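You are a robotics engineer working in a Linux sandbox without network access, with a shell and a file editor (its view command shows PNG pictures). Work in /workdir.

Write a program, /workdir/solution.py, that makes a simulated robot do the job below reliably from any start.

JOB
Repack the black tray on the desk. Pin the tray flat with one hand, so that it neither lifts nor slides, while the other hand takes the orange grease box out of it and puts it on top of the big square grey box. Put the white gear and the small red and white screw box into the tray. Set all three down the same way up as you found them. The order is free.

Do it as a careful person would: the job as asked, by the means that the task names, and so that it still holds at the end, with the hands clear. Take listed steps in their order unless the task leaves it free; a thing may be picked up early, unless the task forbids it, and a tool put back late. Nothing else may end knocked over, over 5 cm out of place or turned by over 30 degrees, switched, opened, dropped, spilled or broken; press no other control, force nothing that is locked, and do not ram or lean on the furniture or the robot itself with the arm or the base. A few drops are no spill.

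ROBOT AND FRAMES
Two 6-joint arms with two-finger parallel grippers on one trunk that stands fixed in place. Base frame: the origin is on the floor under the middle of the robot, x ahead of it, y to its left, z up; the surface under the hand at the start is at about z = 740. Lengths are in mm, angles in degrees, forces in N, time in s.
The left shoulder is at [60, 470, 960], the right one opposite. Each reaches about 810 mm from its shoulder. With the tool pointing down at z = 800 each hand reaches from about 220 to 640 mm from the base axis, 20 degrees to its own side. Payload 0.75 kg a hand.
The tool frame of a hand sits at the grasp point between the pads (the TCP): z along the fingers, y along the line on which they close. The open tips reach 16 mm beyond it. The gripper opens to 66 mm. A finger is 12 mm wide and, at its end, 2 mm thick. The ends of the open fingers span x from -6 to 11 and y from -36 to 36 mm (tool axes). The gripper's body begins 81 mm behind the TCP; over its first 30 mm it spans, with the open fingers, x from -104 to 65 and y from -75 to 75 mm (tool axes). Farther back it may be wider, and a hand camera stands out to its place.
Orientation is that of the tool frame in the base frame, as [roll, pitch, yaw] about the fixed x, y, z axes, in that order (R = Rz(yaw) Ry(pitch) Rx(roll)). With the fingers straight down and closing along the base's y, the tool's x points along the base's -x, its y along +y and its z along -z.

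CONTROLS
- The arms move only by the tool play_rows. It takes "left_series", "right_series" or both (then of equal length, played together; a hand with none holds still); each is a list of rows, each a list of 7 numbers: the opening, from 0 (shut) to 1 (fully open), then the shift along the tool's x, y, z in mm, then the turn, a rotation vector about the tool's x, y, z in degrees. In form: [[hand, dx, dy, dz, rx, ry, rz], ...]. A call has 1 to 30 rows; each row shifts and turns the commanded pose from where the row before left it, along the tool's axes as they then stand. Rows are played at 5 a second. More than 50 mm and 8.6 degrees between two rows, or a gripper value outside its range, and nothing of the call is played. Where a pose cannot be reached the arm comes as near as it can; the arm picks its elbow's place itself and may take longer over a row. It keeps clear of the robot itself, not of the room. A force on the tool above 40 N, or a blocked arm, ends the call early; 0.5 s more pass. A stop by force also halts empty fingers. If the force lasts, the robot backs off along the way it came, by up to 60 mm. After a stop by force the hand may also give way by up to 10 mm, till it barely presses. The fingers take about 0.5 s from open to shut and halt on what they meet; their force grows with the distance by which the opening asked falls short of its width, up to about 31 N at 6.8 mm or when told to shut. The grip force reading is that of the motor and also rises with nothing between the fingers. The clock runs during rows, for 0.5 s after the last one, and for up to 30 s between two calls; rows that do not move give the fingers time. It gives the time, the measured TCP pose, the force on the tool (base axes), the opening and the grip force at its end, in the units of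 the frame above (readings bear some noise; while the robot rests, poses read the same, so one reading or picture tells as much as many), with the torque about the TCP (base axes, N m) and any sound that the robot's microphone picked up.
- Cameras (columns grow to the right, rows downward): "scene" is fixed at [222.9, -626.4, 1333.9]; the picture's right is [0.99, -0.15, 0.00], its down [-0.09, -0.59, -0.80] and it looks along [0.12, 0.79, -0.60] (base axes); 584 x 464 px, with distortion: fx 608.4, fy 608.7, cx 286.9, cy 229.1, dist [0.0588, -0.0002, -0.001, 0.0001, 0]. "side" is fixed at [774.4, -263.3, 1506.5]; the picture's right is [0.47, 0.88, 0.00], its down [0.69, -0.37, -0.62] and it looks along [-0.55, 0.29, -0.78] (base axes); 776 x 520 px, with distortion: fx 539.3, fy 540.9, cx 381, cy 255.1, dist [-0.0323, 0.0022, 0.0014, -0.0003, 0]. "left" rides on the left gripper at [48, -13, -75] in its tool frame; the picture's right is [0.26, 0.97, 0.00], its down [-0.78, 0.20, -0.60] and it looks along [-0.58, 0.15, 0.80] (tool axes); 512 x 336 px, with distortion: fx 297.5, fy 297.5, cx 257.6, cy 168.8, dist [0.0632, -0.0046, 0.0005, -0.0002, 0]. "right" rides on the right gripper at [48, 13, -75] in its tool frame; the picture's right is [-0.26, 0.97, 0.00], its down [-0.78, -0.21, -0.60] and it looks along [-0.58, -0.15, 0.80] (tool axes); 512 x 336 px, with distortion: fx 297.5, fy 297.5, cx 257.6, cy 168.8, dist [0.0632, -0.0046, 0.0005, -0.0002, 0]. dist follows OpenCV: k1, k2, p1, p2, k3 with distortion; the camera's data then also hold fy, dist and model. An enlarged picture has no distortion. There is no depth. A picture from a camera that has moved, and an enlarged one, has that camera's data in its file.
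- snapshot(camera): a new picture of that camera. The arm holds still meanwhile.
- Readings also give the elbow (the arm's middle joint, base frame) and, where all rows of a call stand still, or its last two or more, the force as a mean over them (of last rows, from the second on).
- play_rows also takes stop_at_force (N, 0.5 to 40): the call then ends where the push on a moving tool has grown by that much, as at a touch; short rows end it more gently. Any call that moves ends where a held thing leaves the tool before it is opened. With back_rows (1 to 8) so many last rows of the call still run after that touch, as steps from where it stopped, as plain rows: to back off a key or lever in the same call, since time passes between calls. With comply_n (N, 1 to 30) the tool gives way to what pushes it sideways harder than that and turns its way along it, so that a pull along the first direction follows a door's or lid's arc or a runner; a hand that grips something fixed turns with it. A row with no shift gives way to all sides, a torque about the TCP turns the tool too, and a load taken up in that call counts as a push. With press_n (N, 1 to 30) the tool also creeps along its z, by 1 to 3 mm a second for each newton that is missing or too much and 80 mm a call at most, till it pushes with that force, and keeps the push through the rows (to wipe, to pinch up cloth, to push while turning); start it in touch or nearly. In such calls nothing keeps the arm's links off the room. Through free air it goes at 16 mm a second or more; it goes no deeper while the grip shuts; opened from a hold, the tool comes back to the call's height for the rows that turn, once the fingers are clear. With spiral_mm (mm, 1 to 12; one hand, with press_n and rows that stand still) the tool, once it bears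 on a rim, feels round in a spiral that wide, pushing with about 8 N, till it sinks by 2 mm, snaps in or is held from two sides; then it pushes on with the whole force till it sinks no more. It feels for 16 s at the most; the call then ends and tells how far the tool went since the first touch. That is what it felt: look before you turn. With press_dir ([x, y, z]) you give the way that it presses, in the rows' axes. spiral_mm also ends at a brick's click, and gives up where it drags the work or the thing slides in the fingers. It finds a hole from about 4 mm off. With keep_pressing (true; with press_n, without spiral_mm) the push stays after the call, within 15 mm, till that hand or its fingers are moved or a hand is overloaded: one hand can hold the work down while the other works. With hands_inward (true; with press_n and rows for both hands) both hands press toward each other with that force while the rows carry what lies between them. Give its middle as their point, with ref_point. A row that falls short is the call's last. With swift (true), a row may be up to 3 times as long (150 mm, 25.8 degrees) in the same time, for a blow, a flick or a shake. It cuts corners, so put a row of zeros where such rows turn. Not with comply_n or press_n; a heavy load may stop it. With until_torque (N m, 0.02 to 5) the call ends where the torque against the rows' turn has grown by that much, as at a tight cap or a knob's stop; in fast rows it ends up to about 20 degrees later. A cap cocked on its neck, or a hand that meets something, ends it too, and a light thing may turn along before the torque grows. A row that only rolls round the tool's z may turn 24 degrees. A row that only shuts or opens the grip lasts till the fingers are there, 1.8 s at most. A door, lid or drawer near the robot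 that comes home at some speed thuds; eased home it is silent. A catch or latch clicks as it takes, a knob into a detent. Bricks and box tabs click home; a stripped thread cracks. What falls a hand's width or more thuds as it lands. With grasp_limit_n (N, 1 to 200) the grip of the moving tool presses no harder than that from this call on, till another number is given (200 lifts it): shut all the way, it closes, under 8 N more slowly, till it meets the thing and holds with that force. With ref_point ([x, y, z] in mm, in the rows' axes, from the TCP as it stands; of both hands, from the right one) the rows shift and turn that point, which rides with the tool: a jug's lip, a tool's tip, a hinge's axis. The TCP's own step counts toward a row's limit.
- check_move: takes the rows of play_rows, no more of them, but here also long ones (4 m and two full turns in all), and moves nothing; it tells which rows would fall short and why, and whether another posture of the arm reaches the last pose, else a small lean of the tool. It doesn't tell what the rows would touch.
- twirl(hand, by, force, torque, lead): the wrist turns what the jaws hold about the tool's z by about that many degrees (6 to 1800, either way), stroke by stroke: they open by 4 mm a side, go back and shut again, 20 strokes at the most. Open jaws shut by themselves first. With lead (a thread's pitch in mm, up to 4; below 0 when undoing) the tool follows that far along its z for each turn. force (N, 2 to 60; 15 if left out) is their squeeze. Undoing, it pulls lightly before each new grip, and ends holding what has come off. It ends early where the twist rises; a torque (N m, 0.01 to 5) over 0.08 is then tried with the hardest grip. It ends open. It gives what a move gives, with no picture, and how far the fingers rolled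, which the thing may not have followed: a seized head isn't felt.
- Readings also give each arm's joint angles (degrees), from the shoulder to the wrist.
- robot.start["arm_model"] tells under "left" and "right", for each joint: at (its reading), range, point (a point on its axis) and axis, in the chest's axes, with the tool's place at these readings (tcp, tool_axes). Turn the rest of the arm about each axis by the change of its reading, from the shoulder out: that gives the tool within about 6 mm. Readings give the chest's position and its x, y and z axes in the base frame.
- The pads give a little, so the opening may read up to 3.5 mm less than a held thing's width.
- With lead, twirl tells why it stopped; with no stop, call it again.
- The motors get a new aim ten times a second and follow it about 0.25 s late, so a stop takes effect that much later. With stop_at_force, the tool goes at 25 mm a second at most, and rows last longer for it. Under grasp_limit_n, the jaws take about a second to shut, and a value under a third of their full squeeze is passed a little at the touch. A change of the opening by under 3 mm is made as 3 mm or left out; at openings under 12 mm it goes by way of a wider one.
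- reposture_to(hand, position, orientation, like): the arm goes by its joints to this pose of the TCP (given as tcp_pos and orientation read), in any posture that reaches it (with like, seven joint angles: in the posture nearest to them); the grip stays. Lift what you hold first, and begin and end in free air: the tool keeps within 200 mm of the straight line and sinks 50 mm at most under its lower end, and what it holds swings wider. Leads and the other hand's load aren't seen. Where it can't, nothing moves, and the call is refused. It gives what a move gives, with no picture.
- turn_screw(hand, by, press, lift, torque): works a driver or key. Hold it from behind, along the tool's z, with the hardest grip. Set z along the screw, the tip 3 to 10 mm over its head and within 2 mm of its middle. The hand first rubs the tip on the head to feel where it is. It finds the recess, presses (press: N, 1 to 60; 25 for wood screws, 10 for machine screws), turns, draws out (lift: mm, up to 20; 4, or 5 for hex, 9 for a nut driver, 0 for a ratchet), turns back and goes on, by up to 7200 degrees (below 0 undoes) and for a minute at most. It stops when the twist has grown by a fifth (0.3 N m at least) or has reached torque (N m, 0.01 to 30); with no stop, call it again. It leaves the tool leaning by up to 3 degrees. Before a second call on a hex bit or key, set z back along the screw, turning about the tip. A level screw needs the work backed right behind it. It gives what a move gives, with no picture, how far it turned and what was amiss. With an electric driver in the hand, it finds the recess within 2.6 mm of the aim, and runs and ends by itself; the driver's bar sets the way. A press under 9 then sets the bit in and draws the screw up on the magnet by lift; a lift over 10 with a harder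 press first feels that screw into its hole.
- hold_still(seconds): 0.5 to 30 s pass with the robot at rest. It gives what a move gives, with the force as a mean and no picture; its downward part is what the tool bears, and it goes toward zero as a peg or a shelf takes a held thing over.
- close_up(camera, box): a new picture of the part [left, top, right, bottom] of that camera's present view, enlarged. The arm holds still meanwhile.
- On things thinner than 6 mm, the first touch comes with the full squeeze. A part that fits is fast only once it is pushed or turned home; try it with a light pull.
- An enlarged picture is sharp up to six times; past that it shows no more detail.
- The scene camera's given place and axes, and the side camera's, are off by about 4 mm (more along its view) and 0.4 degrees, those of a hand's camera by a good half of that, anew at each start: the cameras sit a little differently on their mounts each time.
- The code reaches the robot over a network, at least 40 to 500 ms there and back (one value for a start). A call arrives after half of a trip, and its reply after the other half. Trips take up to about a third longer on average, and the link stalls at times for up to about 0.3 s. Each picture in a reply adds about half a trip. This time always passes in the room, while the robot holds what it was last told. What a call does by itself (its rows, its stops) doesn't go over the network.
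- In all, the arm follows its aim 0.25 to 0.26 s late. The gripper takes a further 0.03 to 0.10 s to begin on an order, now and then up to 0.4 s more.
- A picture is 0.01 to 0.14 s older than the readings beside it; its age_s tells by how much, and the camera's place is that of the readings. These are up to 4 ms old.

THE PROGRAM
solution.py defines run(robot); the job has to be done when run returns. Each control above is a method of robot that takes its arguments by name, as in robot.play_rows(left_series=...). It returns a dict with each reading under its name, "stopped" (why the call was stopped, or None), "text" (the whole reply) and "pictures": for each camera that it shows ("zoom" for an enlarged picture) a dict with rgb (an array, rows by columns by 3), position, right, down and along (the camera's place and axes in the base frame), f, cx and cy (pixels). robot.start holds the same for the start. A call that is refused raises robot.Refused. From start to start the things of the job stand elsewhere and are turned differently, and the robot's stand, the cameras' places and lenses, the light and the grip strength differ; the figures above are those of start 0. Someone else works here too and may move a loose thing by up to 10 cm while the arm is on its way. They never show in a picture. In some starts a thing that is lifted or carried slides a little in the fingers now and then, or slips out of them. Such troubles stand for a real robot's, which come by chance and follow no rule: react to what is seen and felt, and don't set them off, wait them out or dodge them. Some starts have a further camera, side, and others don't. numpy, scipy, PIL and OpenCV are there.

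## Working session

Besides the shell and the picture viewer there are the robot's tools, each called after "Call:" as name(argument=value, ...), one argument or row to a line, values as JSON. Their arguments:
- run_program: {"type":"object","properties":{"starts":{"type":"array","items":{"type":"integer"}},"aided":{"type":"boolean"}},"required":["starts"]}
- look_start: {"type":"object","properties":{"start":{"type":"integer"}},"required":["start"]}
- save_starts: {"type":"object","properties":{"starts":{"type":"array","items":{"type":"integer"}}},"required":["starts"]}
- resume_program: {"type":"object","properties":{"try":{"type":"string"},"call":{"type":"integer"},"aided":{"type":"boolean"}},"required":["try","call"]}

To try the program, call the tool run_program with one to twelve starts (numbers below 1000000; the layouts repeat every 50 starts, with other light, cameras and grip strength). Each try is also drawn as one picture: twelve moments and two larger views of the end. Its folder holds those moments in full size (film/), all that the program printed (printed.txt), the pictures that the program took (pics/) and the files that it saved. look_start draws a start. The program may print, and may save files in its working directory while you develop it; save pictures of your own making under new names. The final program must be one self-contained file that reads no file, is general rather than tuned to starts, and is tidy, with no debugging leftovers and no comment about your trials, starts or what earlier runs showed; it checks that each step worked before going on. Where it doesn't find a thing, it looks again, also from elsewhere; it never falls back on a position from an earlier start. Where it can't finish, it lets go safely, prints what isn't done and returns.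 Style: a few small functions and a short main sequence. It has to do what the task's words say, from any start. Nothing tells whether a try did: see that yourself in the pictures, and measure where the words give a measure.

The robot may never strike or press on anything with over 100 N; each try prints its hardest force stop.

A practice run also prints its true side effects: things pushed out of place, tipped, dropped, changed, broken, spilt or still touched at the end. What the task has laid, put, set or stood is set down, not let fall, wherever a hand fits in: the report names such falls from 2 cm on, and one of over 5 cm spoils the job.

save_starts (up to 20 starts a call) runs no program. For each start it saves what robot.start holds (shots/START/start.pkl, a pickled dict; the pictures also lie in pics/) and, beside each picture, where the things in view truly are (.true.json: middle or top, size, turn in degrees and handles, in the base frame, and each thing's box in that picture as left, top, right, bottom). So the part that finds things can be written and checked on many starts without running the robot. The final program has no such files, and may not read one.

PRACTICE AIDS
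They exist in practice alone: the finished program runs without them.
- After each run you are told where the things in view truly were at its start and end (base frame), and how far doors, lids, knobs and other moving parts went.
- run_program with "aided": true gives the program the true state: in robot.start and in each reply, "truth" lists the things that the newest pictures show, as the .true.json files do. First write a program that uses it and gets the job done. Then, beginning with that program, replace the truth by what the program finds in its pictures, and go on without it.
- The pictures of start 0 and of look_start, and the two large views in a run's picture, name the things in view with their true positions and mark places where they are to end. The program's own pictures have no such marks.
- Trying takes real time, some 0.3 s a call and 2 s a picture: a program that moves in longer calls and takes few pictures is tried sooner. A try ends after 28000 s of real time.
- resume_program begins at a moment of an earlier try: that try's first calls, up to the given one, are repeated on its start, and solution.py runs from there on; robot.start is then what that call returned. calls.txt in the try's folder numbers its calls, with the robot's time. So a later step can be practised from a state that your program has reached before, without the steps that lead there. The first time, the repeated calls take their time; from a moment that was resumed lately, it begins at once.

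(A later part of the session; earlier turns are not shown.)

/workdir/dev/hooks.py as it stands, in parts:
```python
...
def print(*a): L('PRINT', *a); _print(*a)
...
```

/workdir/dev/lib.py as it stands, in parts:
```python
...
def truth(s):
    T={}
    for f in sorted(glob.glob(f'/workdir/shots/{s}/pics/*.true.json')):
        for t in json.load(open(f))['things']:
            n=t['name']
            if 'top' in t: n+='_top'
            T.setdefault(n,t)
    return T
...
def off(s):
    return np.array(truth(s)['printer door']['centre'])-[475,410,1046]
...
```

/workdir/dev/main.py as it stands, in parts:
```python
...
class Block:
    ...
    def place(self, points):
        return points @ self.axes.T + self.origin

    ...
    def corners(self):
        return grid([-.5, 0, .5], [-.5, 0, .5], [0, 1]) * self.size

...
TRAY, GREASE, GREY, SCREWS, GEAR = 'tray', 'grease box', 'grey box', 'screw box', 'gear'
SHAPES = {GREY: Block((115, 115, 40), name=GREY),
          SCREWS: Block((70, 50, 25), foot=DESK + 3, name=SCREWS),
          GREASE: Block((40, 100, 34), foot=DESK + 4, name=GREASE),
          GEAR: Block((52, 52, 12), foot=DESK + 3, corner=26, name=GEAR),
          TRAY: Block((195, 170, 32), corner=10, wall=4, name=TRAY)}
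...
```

```bash
cd /workdir/dev; cat p/e_job.py; cat build.sh; cat hooks.py
```

```text
# ---------------------------------------------------------------- the job

PARKED = {'left': np.array([240., 300, 1020, -50, 0, 0]), 'right': np.array([140., -240, 1020, 60, 0, 0])}
OVERVIEWS = [('left', [260, 90, 940, 0, 0, 5]), ('left', [250, 200, 950, -20, 0, -15]), ('right', [250, -80, 950, 20, 0, -15]),
             ('left', [230, 10, 950, -20, 0, -20]), ('right', [280, -160, 980, 0, 0, 0]), ('right', [270, 20, 940, 40, 0, 5])]
TARGETS = {GREASE: GREY, SCREWS: TRAY, GEAR: TRAY}


class Cell:
    """The robot with its two arms, and what it knows of the desk."""

    def __init__(self, robot):
        self.robot, self.world = robot, World()
        self.room = furniture(SHAPES[TRAY])[:2]
        self.left, self.right = self.arms = [Arm(robot, self.world, name) for name in PARKED]
        self.fixed = [name for name in ('scene', 'side') if name in robot.start['pictures']]
        self.left.partner, self.right.partner = self.right, self.left
        self.relayed = set()

    def obstacles(self, but=None, arm=None):
        """The furniture, the things but one, and whichever arm is not this one."""
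        others = [arm.partner.shape().grown(ELBOW_ROOM)] if arm else []
        return self.room + self.world.things(but) + others

    def travel(self, arm, goal, like=None):
        name, load = (arm.held.name, load_of(arm.held, arm.hold)) if arm.held else (None, ())
        path, risk = route(arm, arm.pose(), goal, self.obstacles(name, arm), arm.width, load, like)
        if risk > BLOCKED / 2:
            raise Setback(f'no clear way for the {arm.name} hand')
        arm.follow(path, 16 if arm.held else 25)

    def park(self, arm):
        if effort(arm.pose(), PARKED[arm.name]) > 60:
            self.travel(arm, PARKED[arm.name])

    def view(self, camera):
        picture = self.robot.snapshot(camera=camera)['pictures'][camera]
        for arm in self.arms:
            if arm.held:
                self.world.put(arm.held.held_at(arm.pose(), arm.hold), 10, 10, 10)
        return View(self.world, camera, picture, self.arms)


def draw_back(cell):
    """Bring both hands from wherever they start to their places above the desk's near edge."""
    for arm in cell.arms:
        pose = arm.pose()
        arm.move([np.r_[min(pose[0], 260), pose[1], max(pose[2], 1000), pose[3:]], PARKED[arm.name]])


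def views(cell):
    """Pictures of the whole desk: from the fixed cameras, then from the hands in several places."""
    yield from map(cell.view, cell.fixed)
    for name, pose in OVERVIEWS:
        arm = getattr(cell, name)
        cell.park(arm.partner)
        cell.travel(arm, np.array(pose, float))
        yield cell.view(name)
        yield cell.view('scene')


def survey(cell, names, pictures):
    """Search pictures for things until all are found. Gives those that are still missing."""
    missing = list(names)
    for view in pictures if missing else ():
        if view.camera in HANDS:
            align(view, but=missing)
        missing = [name for name in missing if not spot(cell, view, name)]
        if not missing:
            break
    return missing


def spot(cell, view, name):
    """Look for a thing where it was last seen, then all over the desk."""
    world = cell.world
    if name in world.known and recognise(view, world.thing(name), 20 * (name == TRAY)):
        return True
    if not recognise(view, replace(SHAPES[name], x=420, y=60), 330):
        return False
    if name == TRAY and len(cell.room) == 2:
        cell.room = furniture(world.thing(TRAY))
    return True


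def find(cell, *names):
    missing = survey(cell, names, views(cell))
    if missing:
        raise Setback('cannot find the ' + ' or the '.join(missing))


def inspect(cell, arm, name):
    """Look at a thing from near by with this hand's camera; search for it if it is gone."""
    for _ in range(2):
        thing = cell.world.thing(name)
        cell.park(arm.partner)
        arm.grip(OPEN)
        cell.travel(arm, vantage(arm, thing, 200 + thing.size[0] / 2, cell.obstacles(arm=arm)))
        view = cell.view(arm.name)
        if recognise(view, thing, 130):
            return align(view, but=[name])
        find(cell, name)
    raise Setback(f'the {arm.name} hand cannot see the {name}')


def sight(cell, arm, name):
    """Check with the hand's camera that a thing is about where it was."""
    view, thing = cell.view(arm.name), cell.world.thing(name)
    seen = recognise(view, thing, 0) or recognise(view, thing, 30)
    if not seen or np.linalg.norm(cell.world.thing(name).origin - thing.origin) > 20:
        raise Setback(f'the {name} is not under the {arm.name} hand')
    return cell.world.thing(name)


def take(cell, arm, thing, grasp):
    """Take the thing, correcting the grasp by what the hand's camera sees on the way down."""
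    width, opening, height = GRIPS[thing.name]
    hold, clear = thing.local_hand(grasp), thing.size[2] - height + 5
    arm.grip(opening)
    cell.travel(arm, grasp + (LIFT + 10) * UP)
    for above in (clear + 12, clear):
        thing = sight(cell, arm, thing.name)
        grasp = arm.unwound(thing.place_hand(hold))
        arm.move(grasp + above * UP, 8)
    for _ in range(3):
        if abs((arm.pose() - grasp)[:3] @ tool_axes(grasp * [1, 1, 1, 1, 0, 0])[:, 1]) > (opening - width) / 4:
            arm.move([grasp + (clear + 14) * UP, grasp + clear * UP], 8)
    arm.sink(grasp)
    if arm.pose()[2] > grasp[2] + 6:
        raise Setback(f'the fingers do not get down beside the {thing.name}')
    arm.grip(0)
    if abs(arm.width - width + 2) > 7:
        raise Setback(f'the fingers missed the {thing.name}')
    arm.held, arm.hold, arm.taken_at = thing, hold_on(thing, grasp + (arm.pose() - grasp) * UP), grasp
    arm.move(grasp + LIFT * UP, 10)


def set_down(cell, arm, pose, above):
    """Lower the held thing from so far above a pose until it stands, and let go."""
    thing = arm.held
    arm.move([pose + above * UP, pose + 16 * UP], 8)
    if arm.sink(pose, 16):
        raise Setback(f'the {thing.name} finds nothing to stand on')
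    if arm.pose()[2] > pose[2] + 22:
        raise Setback(f'something is in the way of the {thing.name}')
    cell.world.put(replace(thing.held_at(pose, arm.hold), lean=0, tilt=0), 8)
    arm.move(arm.pose())
    arm.grip(GRIPS[thing.name][0] + LET_GO)
    arm.held = None
    arm.rise(LIFT + 5)


def transfer(cell, option, thing, target):
    """Carry out a plan, and see where the thing has come to stand."""
    arm, pose, name = option.arm, option.landing, thing.name
    take(cell, arm, thing, option.grasp)
    cell.travel(arm, pose + clearance(target) * UP, option.path)
    view = cell.view(arm.name)
    if recognise(view, cell.world.thing(name), 0):
        arm.hold = cell.world.thing(name).local_hand(arm.pose())
    if target.name == GREY and (recognise(view, target, 0) or recognise(view, target, 130)):
        target = cell.world.thing(GREY)
    risk, pose = landing(arm, arm.hold, thing, target, cell.obstacles(name, arm), pose, 1 / 30)
    set_down(cell, arm, pose, clearance(target))
    recognise(cell.view(arm.name), cell.world.thing(name), 40)


def pin(cell, arm, pose):
    """Press the tray onto the desk with the shut fingers."""
    arm.grip(0)
    cell.travel(arm, pose + LIFT * UP)
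    arm.move(pose + 25 * UP, 8)
    arm.move(pose + 10 * UP, 6)
    arm.press_down()
    if abs(arm.pose()[2] - pose[2]) > 14:
        raise Setback('the fingers missed the tray')


def unpack(cell):
    """Pin the tray with the right hand while the left moves the grease box onto the grey box."""
    left, right, world = cell.left, cell.right, cell.world
    inspect(cell, left, GREY)
    inspect(cell, right, GREASE)
    grease, grey, tray = map(world.thing, (GREASE, GREY, TRAY))
    option = plan_pinned(left, right, grease, grey, tray, cell.obstacles(GREASE))
    if not option.arm:
        raise Setback('no room for both hands at the tray')
    pin(cell, right, option.pin)
    transfer(cell, option, grease, grey)
    right.rise(LIFT)


def pack(cell, name):
    """Put a thing into the tray; the right hand first brings it nearer if that is much easier."""
    option = plan(cell.arms, cell.world.thing(name), cell.world.thing(TRAY), cell.obstacles(name))
    arm, target = (cell.right, RELAY) if option.risk > 2.8 and name not in cell.relayed else (option.arm or cell.left, None)
    inspect(cell, arm, name)
    thing, target = cell.world.thing(name), target or cell.world.thing(TRAY)
    option = plan([arm], thing, target, cell.obstacles(name))
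    if not option.arm:
        raise Setback(f'no way to move the {name}')
    transfer(cell, option, thing, target)
    if target is RELAY:
        cell.relayed.add(name)


def deliver(cell, name):
    find(cell, *(other for other in SHAPES if other in (name, TARGETS[name], TRAY) and other not in cell.world.known))
    if name == GREASE:
        unpack(cell)
    else:
        pack(cell, name)


def put_back(cell, arm):
    arm.rise(20)
    cell.travel(arm, arm.taken_at + LIFT * UP)
    set_down(cell, arm, arm.taken_at, LIFT)


def let_go(cell):
    """After a setback: set down what a hand still holds, and take both hands away."""
    for arm in cell.arms:
        if arm.holds() and not attempt(put_back, cell, arm) and arm.holds():
            arm.sink(arm.pose() * (1 - UP) + DESK * UP)
        if arm.held:
            below = arm.held.held_at(arm.pose(), arm.hold)
            cell.world.put(replace(SHAPES[below.name], x=below.x, y=below.y, yaw=below.yaw), 40)
            arm.held = None
        if arm.width > 10:
            arm.grip(max(arm.opening, min(arm.width + LET_GO, OPEN)))
        arm.rise(np.clip(860 - arm.pose()[2], 0, 70))
        attempt(Cell.park, cell, arm)
        arm.grip(OPEN)


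def in_place(world, name):
    thing, target = world.thing(name), world.thing(TARGETS[name])
    return ({name, target.name} <= world.known and thing.axes[2, 2] > .99
            and abs(thing.foot - target.seat) < 6 and target.outside(thing.origin) < -20)


def undone(cell):
    return [name for name in TARGETS if not in_place(cell.world, name)]


def get_ready(cell):
    missing = survey(cell, SHAPES, map(cell.view, cell.fixed))
    draw_back(cell)
    find(cell, *missing)


def take_stock(cell):
    """Take the hands away, and see where everything stands."""
    for arm in cell.arms:
        cell.park(arm)
    find(cell, *SHAPES)


def attempt(step, cell, *arguments):
    """Carry out a step, and tell whether it worked."""
    try:
        step(cell, *arguments)
    except (Setback, cell.robot.Refused) as setback:
        print(setback)
        return False
    return True


def run(robot):
    cell, setbacks = Cell(robot), dict.fromkeys(TARGETS, 0)
    attempt(get_ready, cell)
    for _ in range(18):
        if not undone(cell):
            break
        name = min(undone(cell), key=lambda name: setbacks[name] // 5)
        worked = attempt(deliver, cell, name)
        if not worked:
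            setbacks[name] += 1
            attempt(let_go, cell)
        if not (worked and undone(cell)):
            attempt(take_stock, cell)
    for arm in cell.arms:
        attempt(Cell.park, cell, arm)
    for name in undone(cell):
        print(f'not done: the {name} has not been put with the {TARGETS[name]}')
cd /workdir/dev; cat p/a_geo.py p/b_vis.py p/c_arm.py p/d_plan.py p/e_job.py > main.py
if [ "$1" = clean ]; then cp main.py ../solution.py; else cat main.py hooks.py > ../solution.py; fi
python -m py_compile ../solution.py && wc -l main.py; rm -rf ../__pycache__


# ---- dev hooks
import pickle, traceback
np.set_printoptions(suppress=True, linewidth=200, precision=1)
TN = {TRAY: 'tool tray', GREASE: 'grease box', GREY: 'hotend box', SCREWS: 'screw box', GEAR: 'printed gear'}
DEV = {'truth': {}, 'n': 0, 'views': [], 't': 0, 'calls': 0}
def F(v, d=0): return '[' + ' '.join(f'{a:.{d}f}' for a in np.ravel(v)) + ']'
LOGF = open('log.txt', 'w')
_print = print
def L(*a): _print(f"{DEV['calls']:3d} {DEV['t']:5.0f}", *a, file=LOGF, flush=True)
class Spy:
    def __init__(s, robot): s._r = robot; s._see(robot.start)
    def _see(s, r):
        DEV['t'] = r.get('time_s', DEV['t']); DEV['reply'] = {**DEV.get('reply', {}), **r}; DEV['last'] = r
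        for t in r.get('truth') or []:
            if 'centre' in t: DEV['truth'][t['name']] = t
    def __getattr__(s, k):
        f = getattr(s._r, k)
        if k in ('play_rows', 'snapshot', 'hold_still', 'check_move', 'close_up'):
            def g(**a):
                r = f(**a); DEV['calls'] += 1; s._see(r)
                if r.get('stopped'): L('STOPPED', r['stopped'], {k: v for k, v in r.items() if 'force' in k})
                odd = [l for l in r.get('text', '').splitlines() if any(w in l.lower() for w in ('short', 'sound', 'thud', 'near', 'itself', 'longer'))]
                if odd: L('TEXT', ' | '.join(odd)[:300])
                if 'press_n' in a: L('press', {k: v for k, v in r.items() if 'right' in k and ('press' in k or 'mean' in k)})
                return r
            return g
        return f
_recognise = recognise
def recognise(view, thing, reach):
    recognise.dbg = []; fit.dbg = None; before = deepcopy(view.world)
    ok = _recognise(view, thing, reach); w = view.world; t = DEV['truth'].get(TN[thing.name]); e = ''
    if ok:
        n = w.thing(thing.name)
        e = 'at ' + F([n.x, n.y, n.foot, n.yaw]) + (F([n.lean, n.tilt]) if abs(n.lean) + abs(n.tilt) > .5 else '') + (' j ' + F(w.mean[SLOTS[view.camera]][6:], 1) if view.arm else '')
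        if t: e += ' err ' + F([n.x - t['centre'][0], n.y - t['centre'][1], n.foot - t['foot_top_z'][0], wrap(n.yaw - t['yaw'], SYMMETRY[thing.name])], 1)
    if t and t['foot_top_z'][1] - t['foot_top_z'][0] > thing.size[2] + 1.5 + 8 * (thing.name == GEAR): e += f" TILTED {t['foot_top_z']}"
    DEV['n'] += 1
    L(f"see#{DEV['n']}", view.camera, thing.name, reach, 'OK' if ok else 'NO', ' '.join('(%.2f %d %.2f %.0f %.2f)' % d for d in recognise.dbg), e)
    im = view.picture['rgb'][:, :, ::-1].copy()
    if fit.dbg:
        for a, b, s_, h_ in zip(*(recognise.fit if ok else fit.dbg)):
            if s_: cv2.line(im, tuple((a * 16).astype(int)), tuple((b * 16).astype(int)), (0, 255, 0) if h_ > .4 else (0, 0, 255), 1, cv2.LINE_AA, 4)
    cv2.putText(im, f"{DEV['n']} {view.camera} {thing.name} {ok}", (5, 20), 0, .6, (255, 255, 0), 2)
    cv2.imwrite(f"see{DEV['n']:02d}.jpg", im)
    DEV['views'].append(dict(camera=view.camera, picture={k: v for k, v in view.picture.items()}, world=(before.mean, before.cov, before.known),
                             thing=dict(thing.__dict__), reach=reach, ok=ok, truth=dict(DEV['truth']), q={a.name: a.q for a in DEV['cell'].arms}, width={a.name: a.width for a in DEV['cell'].arms}))
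    return ok
_move = Arm.follow
def move(s, poses, step, pressing=False, **k):
    goal = poses[-1]
    _move(s, poses, step, pressing, **k); r = DEV['reply']
    L('  move', s.name[0], F(goal), 'off', F(s.pose() - goal, 1), 'F', F(r[s.name + '_ft_force']), 'w %.1f' % s.width, 'P' * pressing, 'e%.0f' % s.q[2])
Arm.follow = move
def traced(cls, name, show):
    f = getattr(cls, name) if cls else globals()[name]
    def g(*a, **k):
        r = f(*a, **k); L(name, show(r, *a)); return r
    setattr(cls, name, g) if cls else globals().__setitem__(name, g)
traced(Arm, 'grip', lambda r, s, o: f"{s.name[0]} {o} -> {s.width} force {DEV['reply'][s.name + '_grip_force']}")
traced(Arm, 'press_down', lambda r, s: f"{F(s.pose(), 1)} F {F(DEV['reply'][s.name + '_ft_force'])}")
traced(None, 'plan_pinned', lambda r, *a: f"{r.risk:.1f} pin {F(r.pin)} grasp {F(r.grasp)} land {F(r.landing)}" if r.arm else 'NONE')
traced(None, 'transfer', lambda r, c, o, t, *a: f"{t.name} risk {o.risk:.1f} done")
def tray_truth(tag):
    r = DEV['last']; DEV['cell'].robot.snapshot(camera='right'); t = DEV['truth'][TN[TRAY]]
    L('TRAY', tag, t['centre'], t['yaw'], t['foot_top_z'], r.get('right_still pressing with'), F(DEV['cell'].right.pose(), 1), F(DEV['reply']['right_ft_force']), 'pic', DEV['calls']); DEV['views'].append(dict(tag=tag, picture=dict(DEV['last']['pictures']['right']), world=deepcopy((DEV['cell'].world.mean, DEV['cell'].world.cov, DEV['cell'].world.known)), truth=dict(DEV['truth']), q={a.name: a.q for a in DEV['cell'].arms}, width={a.name: a.width for a in DEV['cell'].arms}))
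def after(name, tag, cls=None):
    f = getattr(cls, name) if cls else globals()[name]
    def g(*a, **k):
        r = f(*a, **k)
        if 'truth' in DEV['reply'] and DEV['cell'].right.width < 5 and DEV['cell'].right.pose()[2] < 880: tray_truth(tag)
        return r
    setattr(cls, name, g) if cls else globals().__setitem__(name, g)
after('unpack', 'unpinned'); after('pin', 'pinned'); after('take', 'taken'); after('set_down', 'set')
_pd = Arm.press_down
def pd(s):
    if 'truth' in DEV['reply']: tray_truth('hover')
    _pd(s)
Arm.press_down = pd
def print(*a): L('PRINT', *a); _print(*a)
_Cell = Cell.__init__
def init(s, robot): _Cell(s, robot); DEV['cell'] = s
Cell.__init__ = init
_run = run
def run(robot):
    try: _run(Spy(robot))
    except Exception:
        L(traceback.format_exc()); _print(traceback.format_exc()[-200:])
    pickle.dump(DEV['views'], open('views.pkl', 'wb'))
```

```bash
cd /workdir; ls; ls dev; ls runs | tail -15; cat dev/mock.py; cat dev/summ.py; cat dev/lg.sh
```

```text
dev
pics
runs
shots
solution.py
start0
build.sh
cal.pkl
cols.py
e1.py
e2.py
e3.py
ed.py
exp1.py
exp2.py
exp3.py
exp4.py
exp5.py
exp_fr.py
feas.py
fr.py
grease.pkl
grip.py
hooks.py
hotend.pkl
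kin.py
lg.sh
lib.py
main.py
mkset.py
mock.out
mock.py
odd.png
p
p_old1
p_old2
p_old3
p_old4
pinpics.py
printed.pkl
replay.py
room.py
screw.pkl
set.pkl
sh2.py
sheet.py
sheet0.png
sheet1.png
sheet2.png
sheet3.png
smoke.py
summ.py
t13.py
t5.py
t6.py
t7.py
t8.py
t9.py
t_acc.py
t_acc2.py
t_acc3.py
t_acc4.py
t_cal.py
t_cal2.py
t_coarse.py
t_dbg.py
t_fit.py
t_fr.py
t_p2.py
t_pin.py
t_plan.py
t_room.py
t_seq.py
t_seq2.py
t_start.py
t_tray.py
t_vis.py
t_wire.py
tool.pkl
tops.py
v.png
v12.png
v2.png
vis.py
vis_ncc.py
019_start118
019_start137
019_start139
020_start100
020_start105
021_start150
021_start155
021_start159
021_start163
021_start168
021_start175
021_start177
021_start182
021_start184
021_start197
"""Kinematic stand-in for the robot: dead bands, crude contacts, truth instead of pictures."""
import sys,time,traceback,os
exec(open('/workdir/dev/main.py').read())
import lib
from multiprocessing import Pool
cv2.setNumThreads(1)
TN={TRAY:'tool tray',GREASE:'grease box',GREY:'hotend box',SCREWS:'screw box',GEAR:'printed gear'}
def f(p,d=0): return ' '.join(f'{v:.{d}f}' for v in np.ravel(p))
class Fake:
    class Refused(Exception): pass
    def __init__(s,n,shift=None):
        s.start=lib.load(n); tr=lib.truth(n); s.t=0; s.calls=0; s.pics=0; s.log=[]; s.w=World(); s.worst={}
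        s.T={m:replace(SHAPES[m],x=tr[k]['centre'][0],y=tr[k]['centre'][1],yaw=tr[k]['yaw'],name=m) for m,k in TN.items()}
        o=lib.off(n); s.room=furniture(Block((0,0,0),625+o[0],117+o[1]))
        s.A={h:Arm(s,s.w,h) for h in('left','right')}; s.cmd={h:a.forward(a.q)[:2] for h,a in s.A.items()}; s.held={}; s.floor={}
    def reply(s):
        r={'stopped':None,'text':'','time_s':s.t}
        for h,a in s.A.items():
            p,R,_=a.forward(a.q); r[h+'_tcp_pos']=p; r[h+'_orientation']=Rotation.from_matrix(R).as_euler('xyz',degrees=True); r[h+'_gripper_width']=a.width; r[h+'_grip_force']=0; r[h+'_ft_force']=[0,0,0]
        return r
    def support(s,t):
        z=740
        for o in s.T.values():
            if o is not t and o.outside(np.array([t.x,t.y,0]))<0: z=max(z,o.seat) if o.foot<t.foot+10 and o.name!=t.name else z
        return max(z,743)
    def play_rows(s,left_series=None,right_series=None,press_n=None,**k):
        h='left' if left_series else 'right'; a=s.A[h]; rows=np.array(left_series or right_series); s.calls+=1; s.t+=len(rows)/5+.7
        assert len(rows)<=30 and np.linalg.norm(rows[:,1:4],axis=1).max()<=50 and np.linalg.norm(rows[:,4:],axis=1).max()<=8.6 and 0<=rows[0,0]<=1
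        for r in rows:
            p,R=s.cmd[h]; p=p+R@r[1:4]; R=R@Rotation.from_rotvec(r[4:],degrees=True).as_matrix()
            if press_n: p=p-[0,0,min(max(a.pose()[2]-784,0),6)]
            s.cmd[h]=p,R; qc=a.inverse(p,R); a.q=np.clip(a.q,qc-DEAD_BAND,qc+DEAD_BAND); w=r[0]*66; P=a.pose()
            if h in s.held:
                n,t0,P0=s.held[h]; d=P[3]-P0[3]; c=P[:3]+rot('Z',d)@(t0.place(np.zeros(3))-P0[:3]); t=s.T[n]=replace(t0,x=c[0],y=c[1],foot=c[2],yaw=t0.yaw+d)
                z=s.support(t)
                if t.foot<z: P[2]+=z-t.foot; a.q=a.joints(P); t=s.T[n]=replace(t,foot=z)
                if w>a.width: s.log.append(f'{h[0]}:{n[:5]} fall {t.foot-z:.0f}'); s.T[n]=replace(t,foot=z); del s.held[h]
            if h not in s.held:
                tip=P[:3]+10*tool_axes(P)[:,2]; near=[n for n in GRIPS if s.T[n].distance(tip)<0 and w<GRIPS[n][0]]
                a.width=w
                if near: s.held[h]=(near[0],replace(s.T[near[0]]),P); a.width=GRIPS[near[0]][0]-2
            B=a.shape(); o=s.A['left' if h=='right' else 'right'].shape()
            for name,ob in [('arm',o)]*(s.calls>2)+[(f'room{i}',b) for i,b in enumerate(s.room) if i>0 and s.calls>2]:
                g=ob.distance(B.centres)-B.radii; s.worst[name]=min(s.worst.get(name,(99,)),(g.min(),f'{h[0]}#{g.argmin()}@{f(P)}'))
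        s.qmin=getattr(s,'qmin',{}); s.qmin[h]=min(s.qmin.get(h,999),a.q[2])
        return s.reply()
    def snapshot(s,camera):
        s.pics+=1; pic=dict(s.start['pictures'][camera])
        if camera in s.A:
            a=s.A[camera]; p,R,_=a.forward(a.q); p0=np.array(s.start[camera+'_tcp_pos']); M=R@Rotation.from_euler('xyz',s.start[camera+'_orientation'],degrees=True).as_matrix().T
            pic['position']=p+M@(pic['position']-p0)
            for k in('right','down','along'): pic[k]=M@pic[k]
        return {'pictures':{camera:pic},'truth':s.reply().get('truth')}
def recognise(view,thing,reach):
    t=FAKE.T[thing.name]; top=t.place(t.corners()[1::2])
    seen=view.shows(top,[o for o in FAKE.T.values() if o is not t]).mean()
    ok=np.hypot(t.x-thing.x,t.y-thing.y)<max(reach*1.4,10) and seen>(.6 if reach>60 else .4) and (abs(t.foot-thing.foot)<10 or reach>0)
    if view.camera in('scene','side') and FAKE.calls==0: ok=True
    if ok: view.world.put(replace(t,yaw=thing.yaw+wrap(t.yaw-thing.yaw,SYMMETRY[t.name])),1)
    elif reach and view.camera in HANDS and not any(a.held for a in CELL.arms): FAKE.log.append(f'NO {view.camera} {thing.name} {seen:.2f}')
    return ok
_transfer=transfer
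def transfer(cell,option,*a,**k):
    FAKE.log.append(f'| {option.arm.name[0]} {option.risk:.1f} [{f(option.grasp[3:])}]>{option.landing[3]:.0f}'+(f' pin[{f(option.pin[:2]-[FAKE.T[TRAY].x,FAKE.T[TRAY].y])} {f(option.pin[3:])}]' if getattr(option,'pin',None) is not None else ''))
    return _transfer(cell,option,*a,**k)
def print(*a):
    FAKE.log.append('!'+' '.join(map(str,a))); FAKE.n=getattr(FAKE,'n',0)+1
    if FAKE.n>2: raise KeyError
_ci=Cell.__init__
def ci(s,r):
    global CELL; CELL=s; _ci(s,r)
Cell.__init__=ci
def one(n):
    global FAKE
    FAKE=Fake(n); t0=time.time()
    try: run(FAKE)
    except Setback as e: FAKE.log.append('!!! '+str(e))
    except KeyError: pass
    except Exception: FAKE.log.append(traceback.format_exc())
    T=FAKE.T; ok=all(T[TARGETS[m]].outside(T[m].place(T[m].corners()*.8)).max()<0 for m in TARGETS)
    return f"{n:2d} {'ok ' if ok else 'BAD'} "+' '.join(l for l in FAKE.log if not l.endswith('fall 0'))+f" | {FAKE.t:.0f}s {FAKE.calls}c {FAKE.pics}p cpu{time.time()-t0:.0f} e{f(list(FAKE.qmin.values()))} "+' '.join(f'{k}:{v[0]:.0f}({v[1]})' for k,v in FAKE.worst.items() if v[0]<6)
if __name__=='__main__':
    for m in Pool(2).imap(one,[int(a) for a in sys.argv[1:]] or range(50)): sys.stdout.write(m+'\n')
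import sys,glob,re,numpy as np
for d in sorted(glob.glob(f'/workdir/runs/{sys.argv[1]}*'),key=lambda s:int(s.split('start')[-1])):
    L=open(d+'/log.txt').read().splitlines(); out=[]; tray=[]; nos=[]
    for l in L:
        w=l.split(None,2); body=w[2] if len(w)>2 else l
        if body.startswith(('PRINT','STOPPED','TEXT')) and 'PRINT stopped' not in body or 'Error' in l: out.append(f'   {w[0]} '+re.sub(r'\(the readings.*|; the commanded.*','',body)[:130])
        if body.startswith('TRAY'):
            m=re.match(r'TRAY (\w+) \[(.*?)\] (\S+) \[(.*?)\] (\S+)',body); tray.append((m[1],np.array(eval(m[2]))[:2],float(m[3]),m[4]))
        if body.startswith('see#') and ' NO ' in body and ' 0 NO' not in body:
            m=re.match(r'see#(\d+) (\w+) (\w+)',body); nos.append(f'{m[1]}:{m[2][:2]}-{m[3][:4]}')
        if body.startswith('plan_pinned'): pin=np.array(re.search(r'pin \[(.*?)\]',body)[1].split(),float) if 'pin [' in body else None
        if body.startswith('press_down'): tray.append(('dz',np.array(re.search(r'\[(.*?)\]',body)[1].split(),float)[2]-pin[2]))
    t0=next((t for t in tray if t[0]!='dz'),None)
    print(d.split('/')[-1],L[-1].split()[:2],' '.join(f'dz{t[1]:.0f}' if t[0]=='dz' else f'{t[0][0]}{np.linalg.norm(t[1]-t0[1]):.0f}/{t[2]-t0[2]:.0f}' for t in tray),'| NO',' '.join(nos)); 
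    for o in out[:12]: print(o)
# usage: lg.sh runprefix from to
awk -v a=$2 -v b=$3 '$1>=a && $1<=b' /workdir/runs/$1*/log.txt | sed 's/the force on the tool passed its limit at 40 N (the readings are from after the stop); the commanded pose is now the measured one//; s/ j \[[^]]*\]//; s/\(\(([^)]*) \)\{4\}\)\(([^)]*) \)\+/\1... /' | cut -c1-${4:-200}
```

View /workdir/start0/pics/000_side.png

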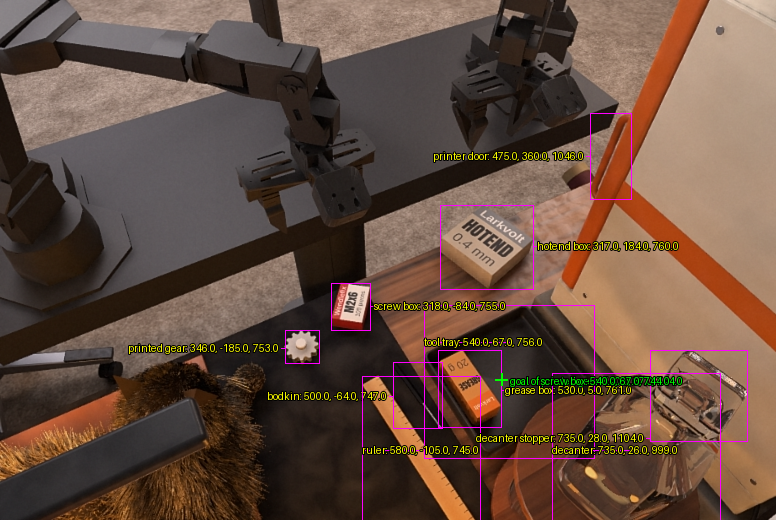

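```bash
cd /workdir/dev; cat lib.py | head -60; cat > t_lay.py <<'E'
exec(open('/workdir/dev/main.py').read())
import lib
TN={TRAY:'tool tray',GREASE:'grease box',GREY:'hotend box',SCREWS:'screw box',GEAR:'printed gear'}
rows=[]
for n in range(50):
    tr=lib.truth(n); o=lib.off(n)
    T=replace(SHAPES[TRAY],x=tr[TN[TRAY]]['centre'][0],y=tr[TN[TRAY]]['centre'][1],yaw=tr[TN[TRAY]]['yaw'])
    xf=T.place(T.corners())[:,0].max()
    rows.append([o[0],o[1],xf-o[0],T.y-o[1],T.yaw]+[tr[TN[m]]['centre'][k]-o[k] for m in (GREY,SCREWS,GEAR) for k in (0,1)])
R=np.array(rows); np.set_printoptions(suppress=True,precision=0,linewidth=200)
print('ox oy xf ty yaw greyx greyy sx sy gx gy'); print(R.min(0)); print(R.max(0)); print(np.unique(R[:,:2],axis=0,return_counts=True))
E
export OMP_NUM_THREADS=1 OPENBLAS_NUM_THREADS=1; python t_lay.py
```

```text
import pickle, json, glob, os, numpy as np
def load(s):
    d=pickle.load(open(f'/workdir/shots/{s}/start.pkl','rb'))
    return d
def truth(s):
    T={}
    for f in sorted(glob.glob(f'/workdir/shots/{s}/pics/*.true.json')):
        for t in json.load(open(f))['things']:
            n=t['name']
            if 'top' in t: n+='_top'
            T.setdefault(n,t)
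    return T
import cv2
def proj(c,P):
    P=np.asarray(P,float)-c['position']
    z=P@c['along']; x=P@c['right']/z; y=P@c['down']/z
    d=c.get('dist')
    if d is not None:
        r=x*x+y*y; k=1+d[0]*r+d[1]*r*r
        x,y=x*k+2*d[2]*x*y+d[3]*(r+2*x*x), y*k+d[2]*(r+2*y*y)+2*d[3]*x*y
    return np.stack([c['cx']+c['f']*x,c['cy']+c.get('fy',c['f'])*y],-1)
def off(s):
    return np.array(truth(s)['printer door']['centre'])-[475,410,1046]
def line(im,c,a,b,col,k=1):
    P=np.linspace(a,b,12)
    if ((P-c['position'])@c['along']).min()<20: return
    u=(proj(c,P)+0.5)*k-0.5
    if np.abs(u).max()>5000: return
    cv2.polylines(im,[(u*16).astype(np.int32)],False,col,1,cv2.LINE_AA,4)
def box(im,c,lo,hi,col,k=1,R=np.eye(3),t=0):
    import itertools
    V=[np.array(v) for v in itertools.product(*zip(lo,hi))]
    for i in range(8):
        for j in range(i):
            if bin(i^j).count('1')==1: line(im,c,R@V[i]+t,R@V[j]+t,col,k)
def ray(c,u):
    K=np.array([[c['f'],0,c['cx']],[0,c.get('fy',c['f']),c['cy']],[0,0,1]])
    x,y=cv2.undistortPoints(np.array([[u]],float),K,np.array(c.get('dist',np.zeros(5)),float))[0,0]
    d=c['along']+x*c['right']+y*c['down']; return d/np.linalg.norm(d)
def tri(obs,room=True):
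    A=np.zeros((3,3));b=np.zeros(3);L=[]
    for s,cn,u in obs:
        c=load(s)['pictures'][cn]; d=ray(c,u); p=c['position']-(off(s) if room else 0)
        M=np.eye(3)-np.outer(d,d); A+=M;b+=M@p;L.append((M,p))
    X=np.linalg.solve(A,b); return X.round(),[round(float(np.linalg.norm(M@(X-p)))) for M,p in L]
ox oy xf ty yaw greyx greyy sx sy gx gy
[ -50.  -50.  607.  101.  -93.  316.   78.  289. -145.  293. -160.]
[  0.  50. 627. 125. 179. 373. 285. 409. -15. 488. -74.]
(array([[-50.,   0.],
       [-50.,  50.],
       [  0., -50.],
       [  0.,   0.],
       [  0.,  50.]]), array([26,  6,  8,  9,  1]))
```

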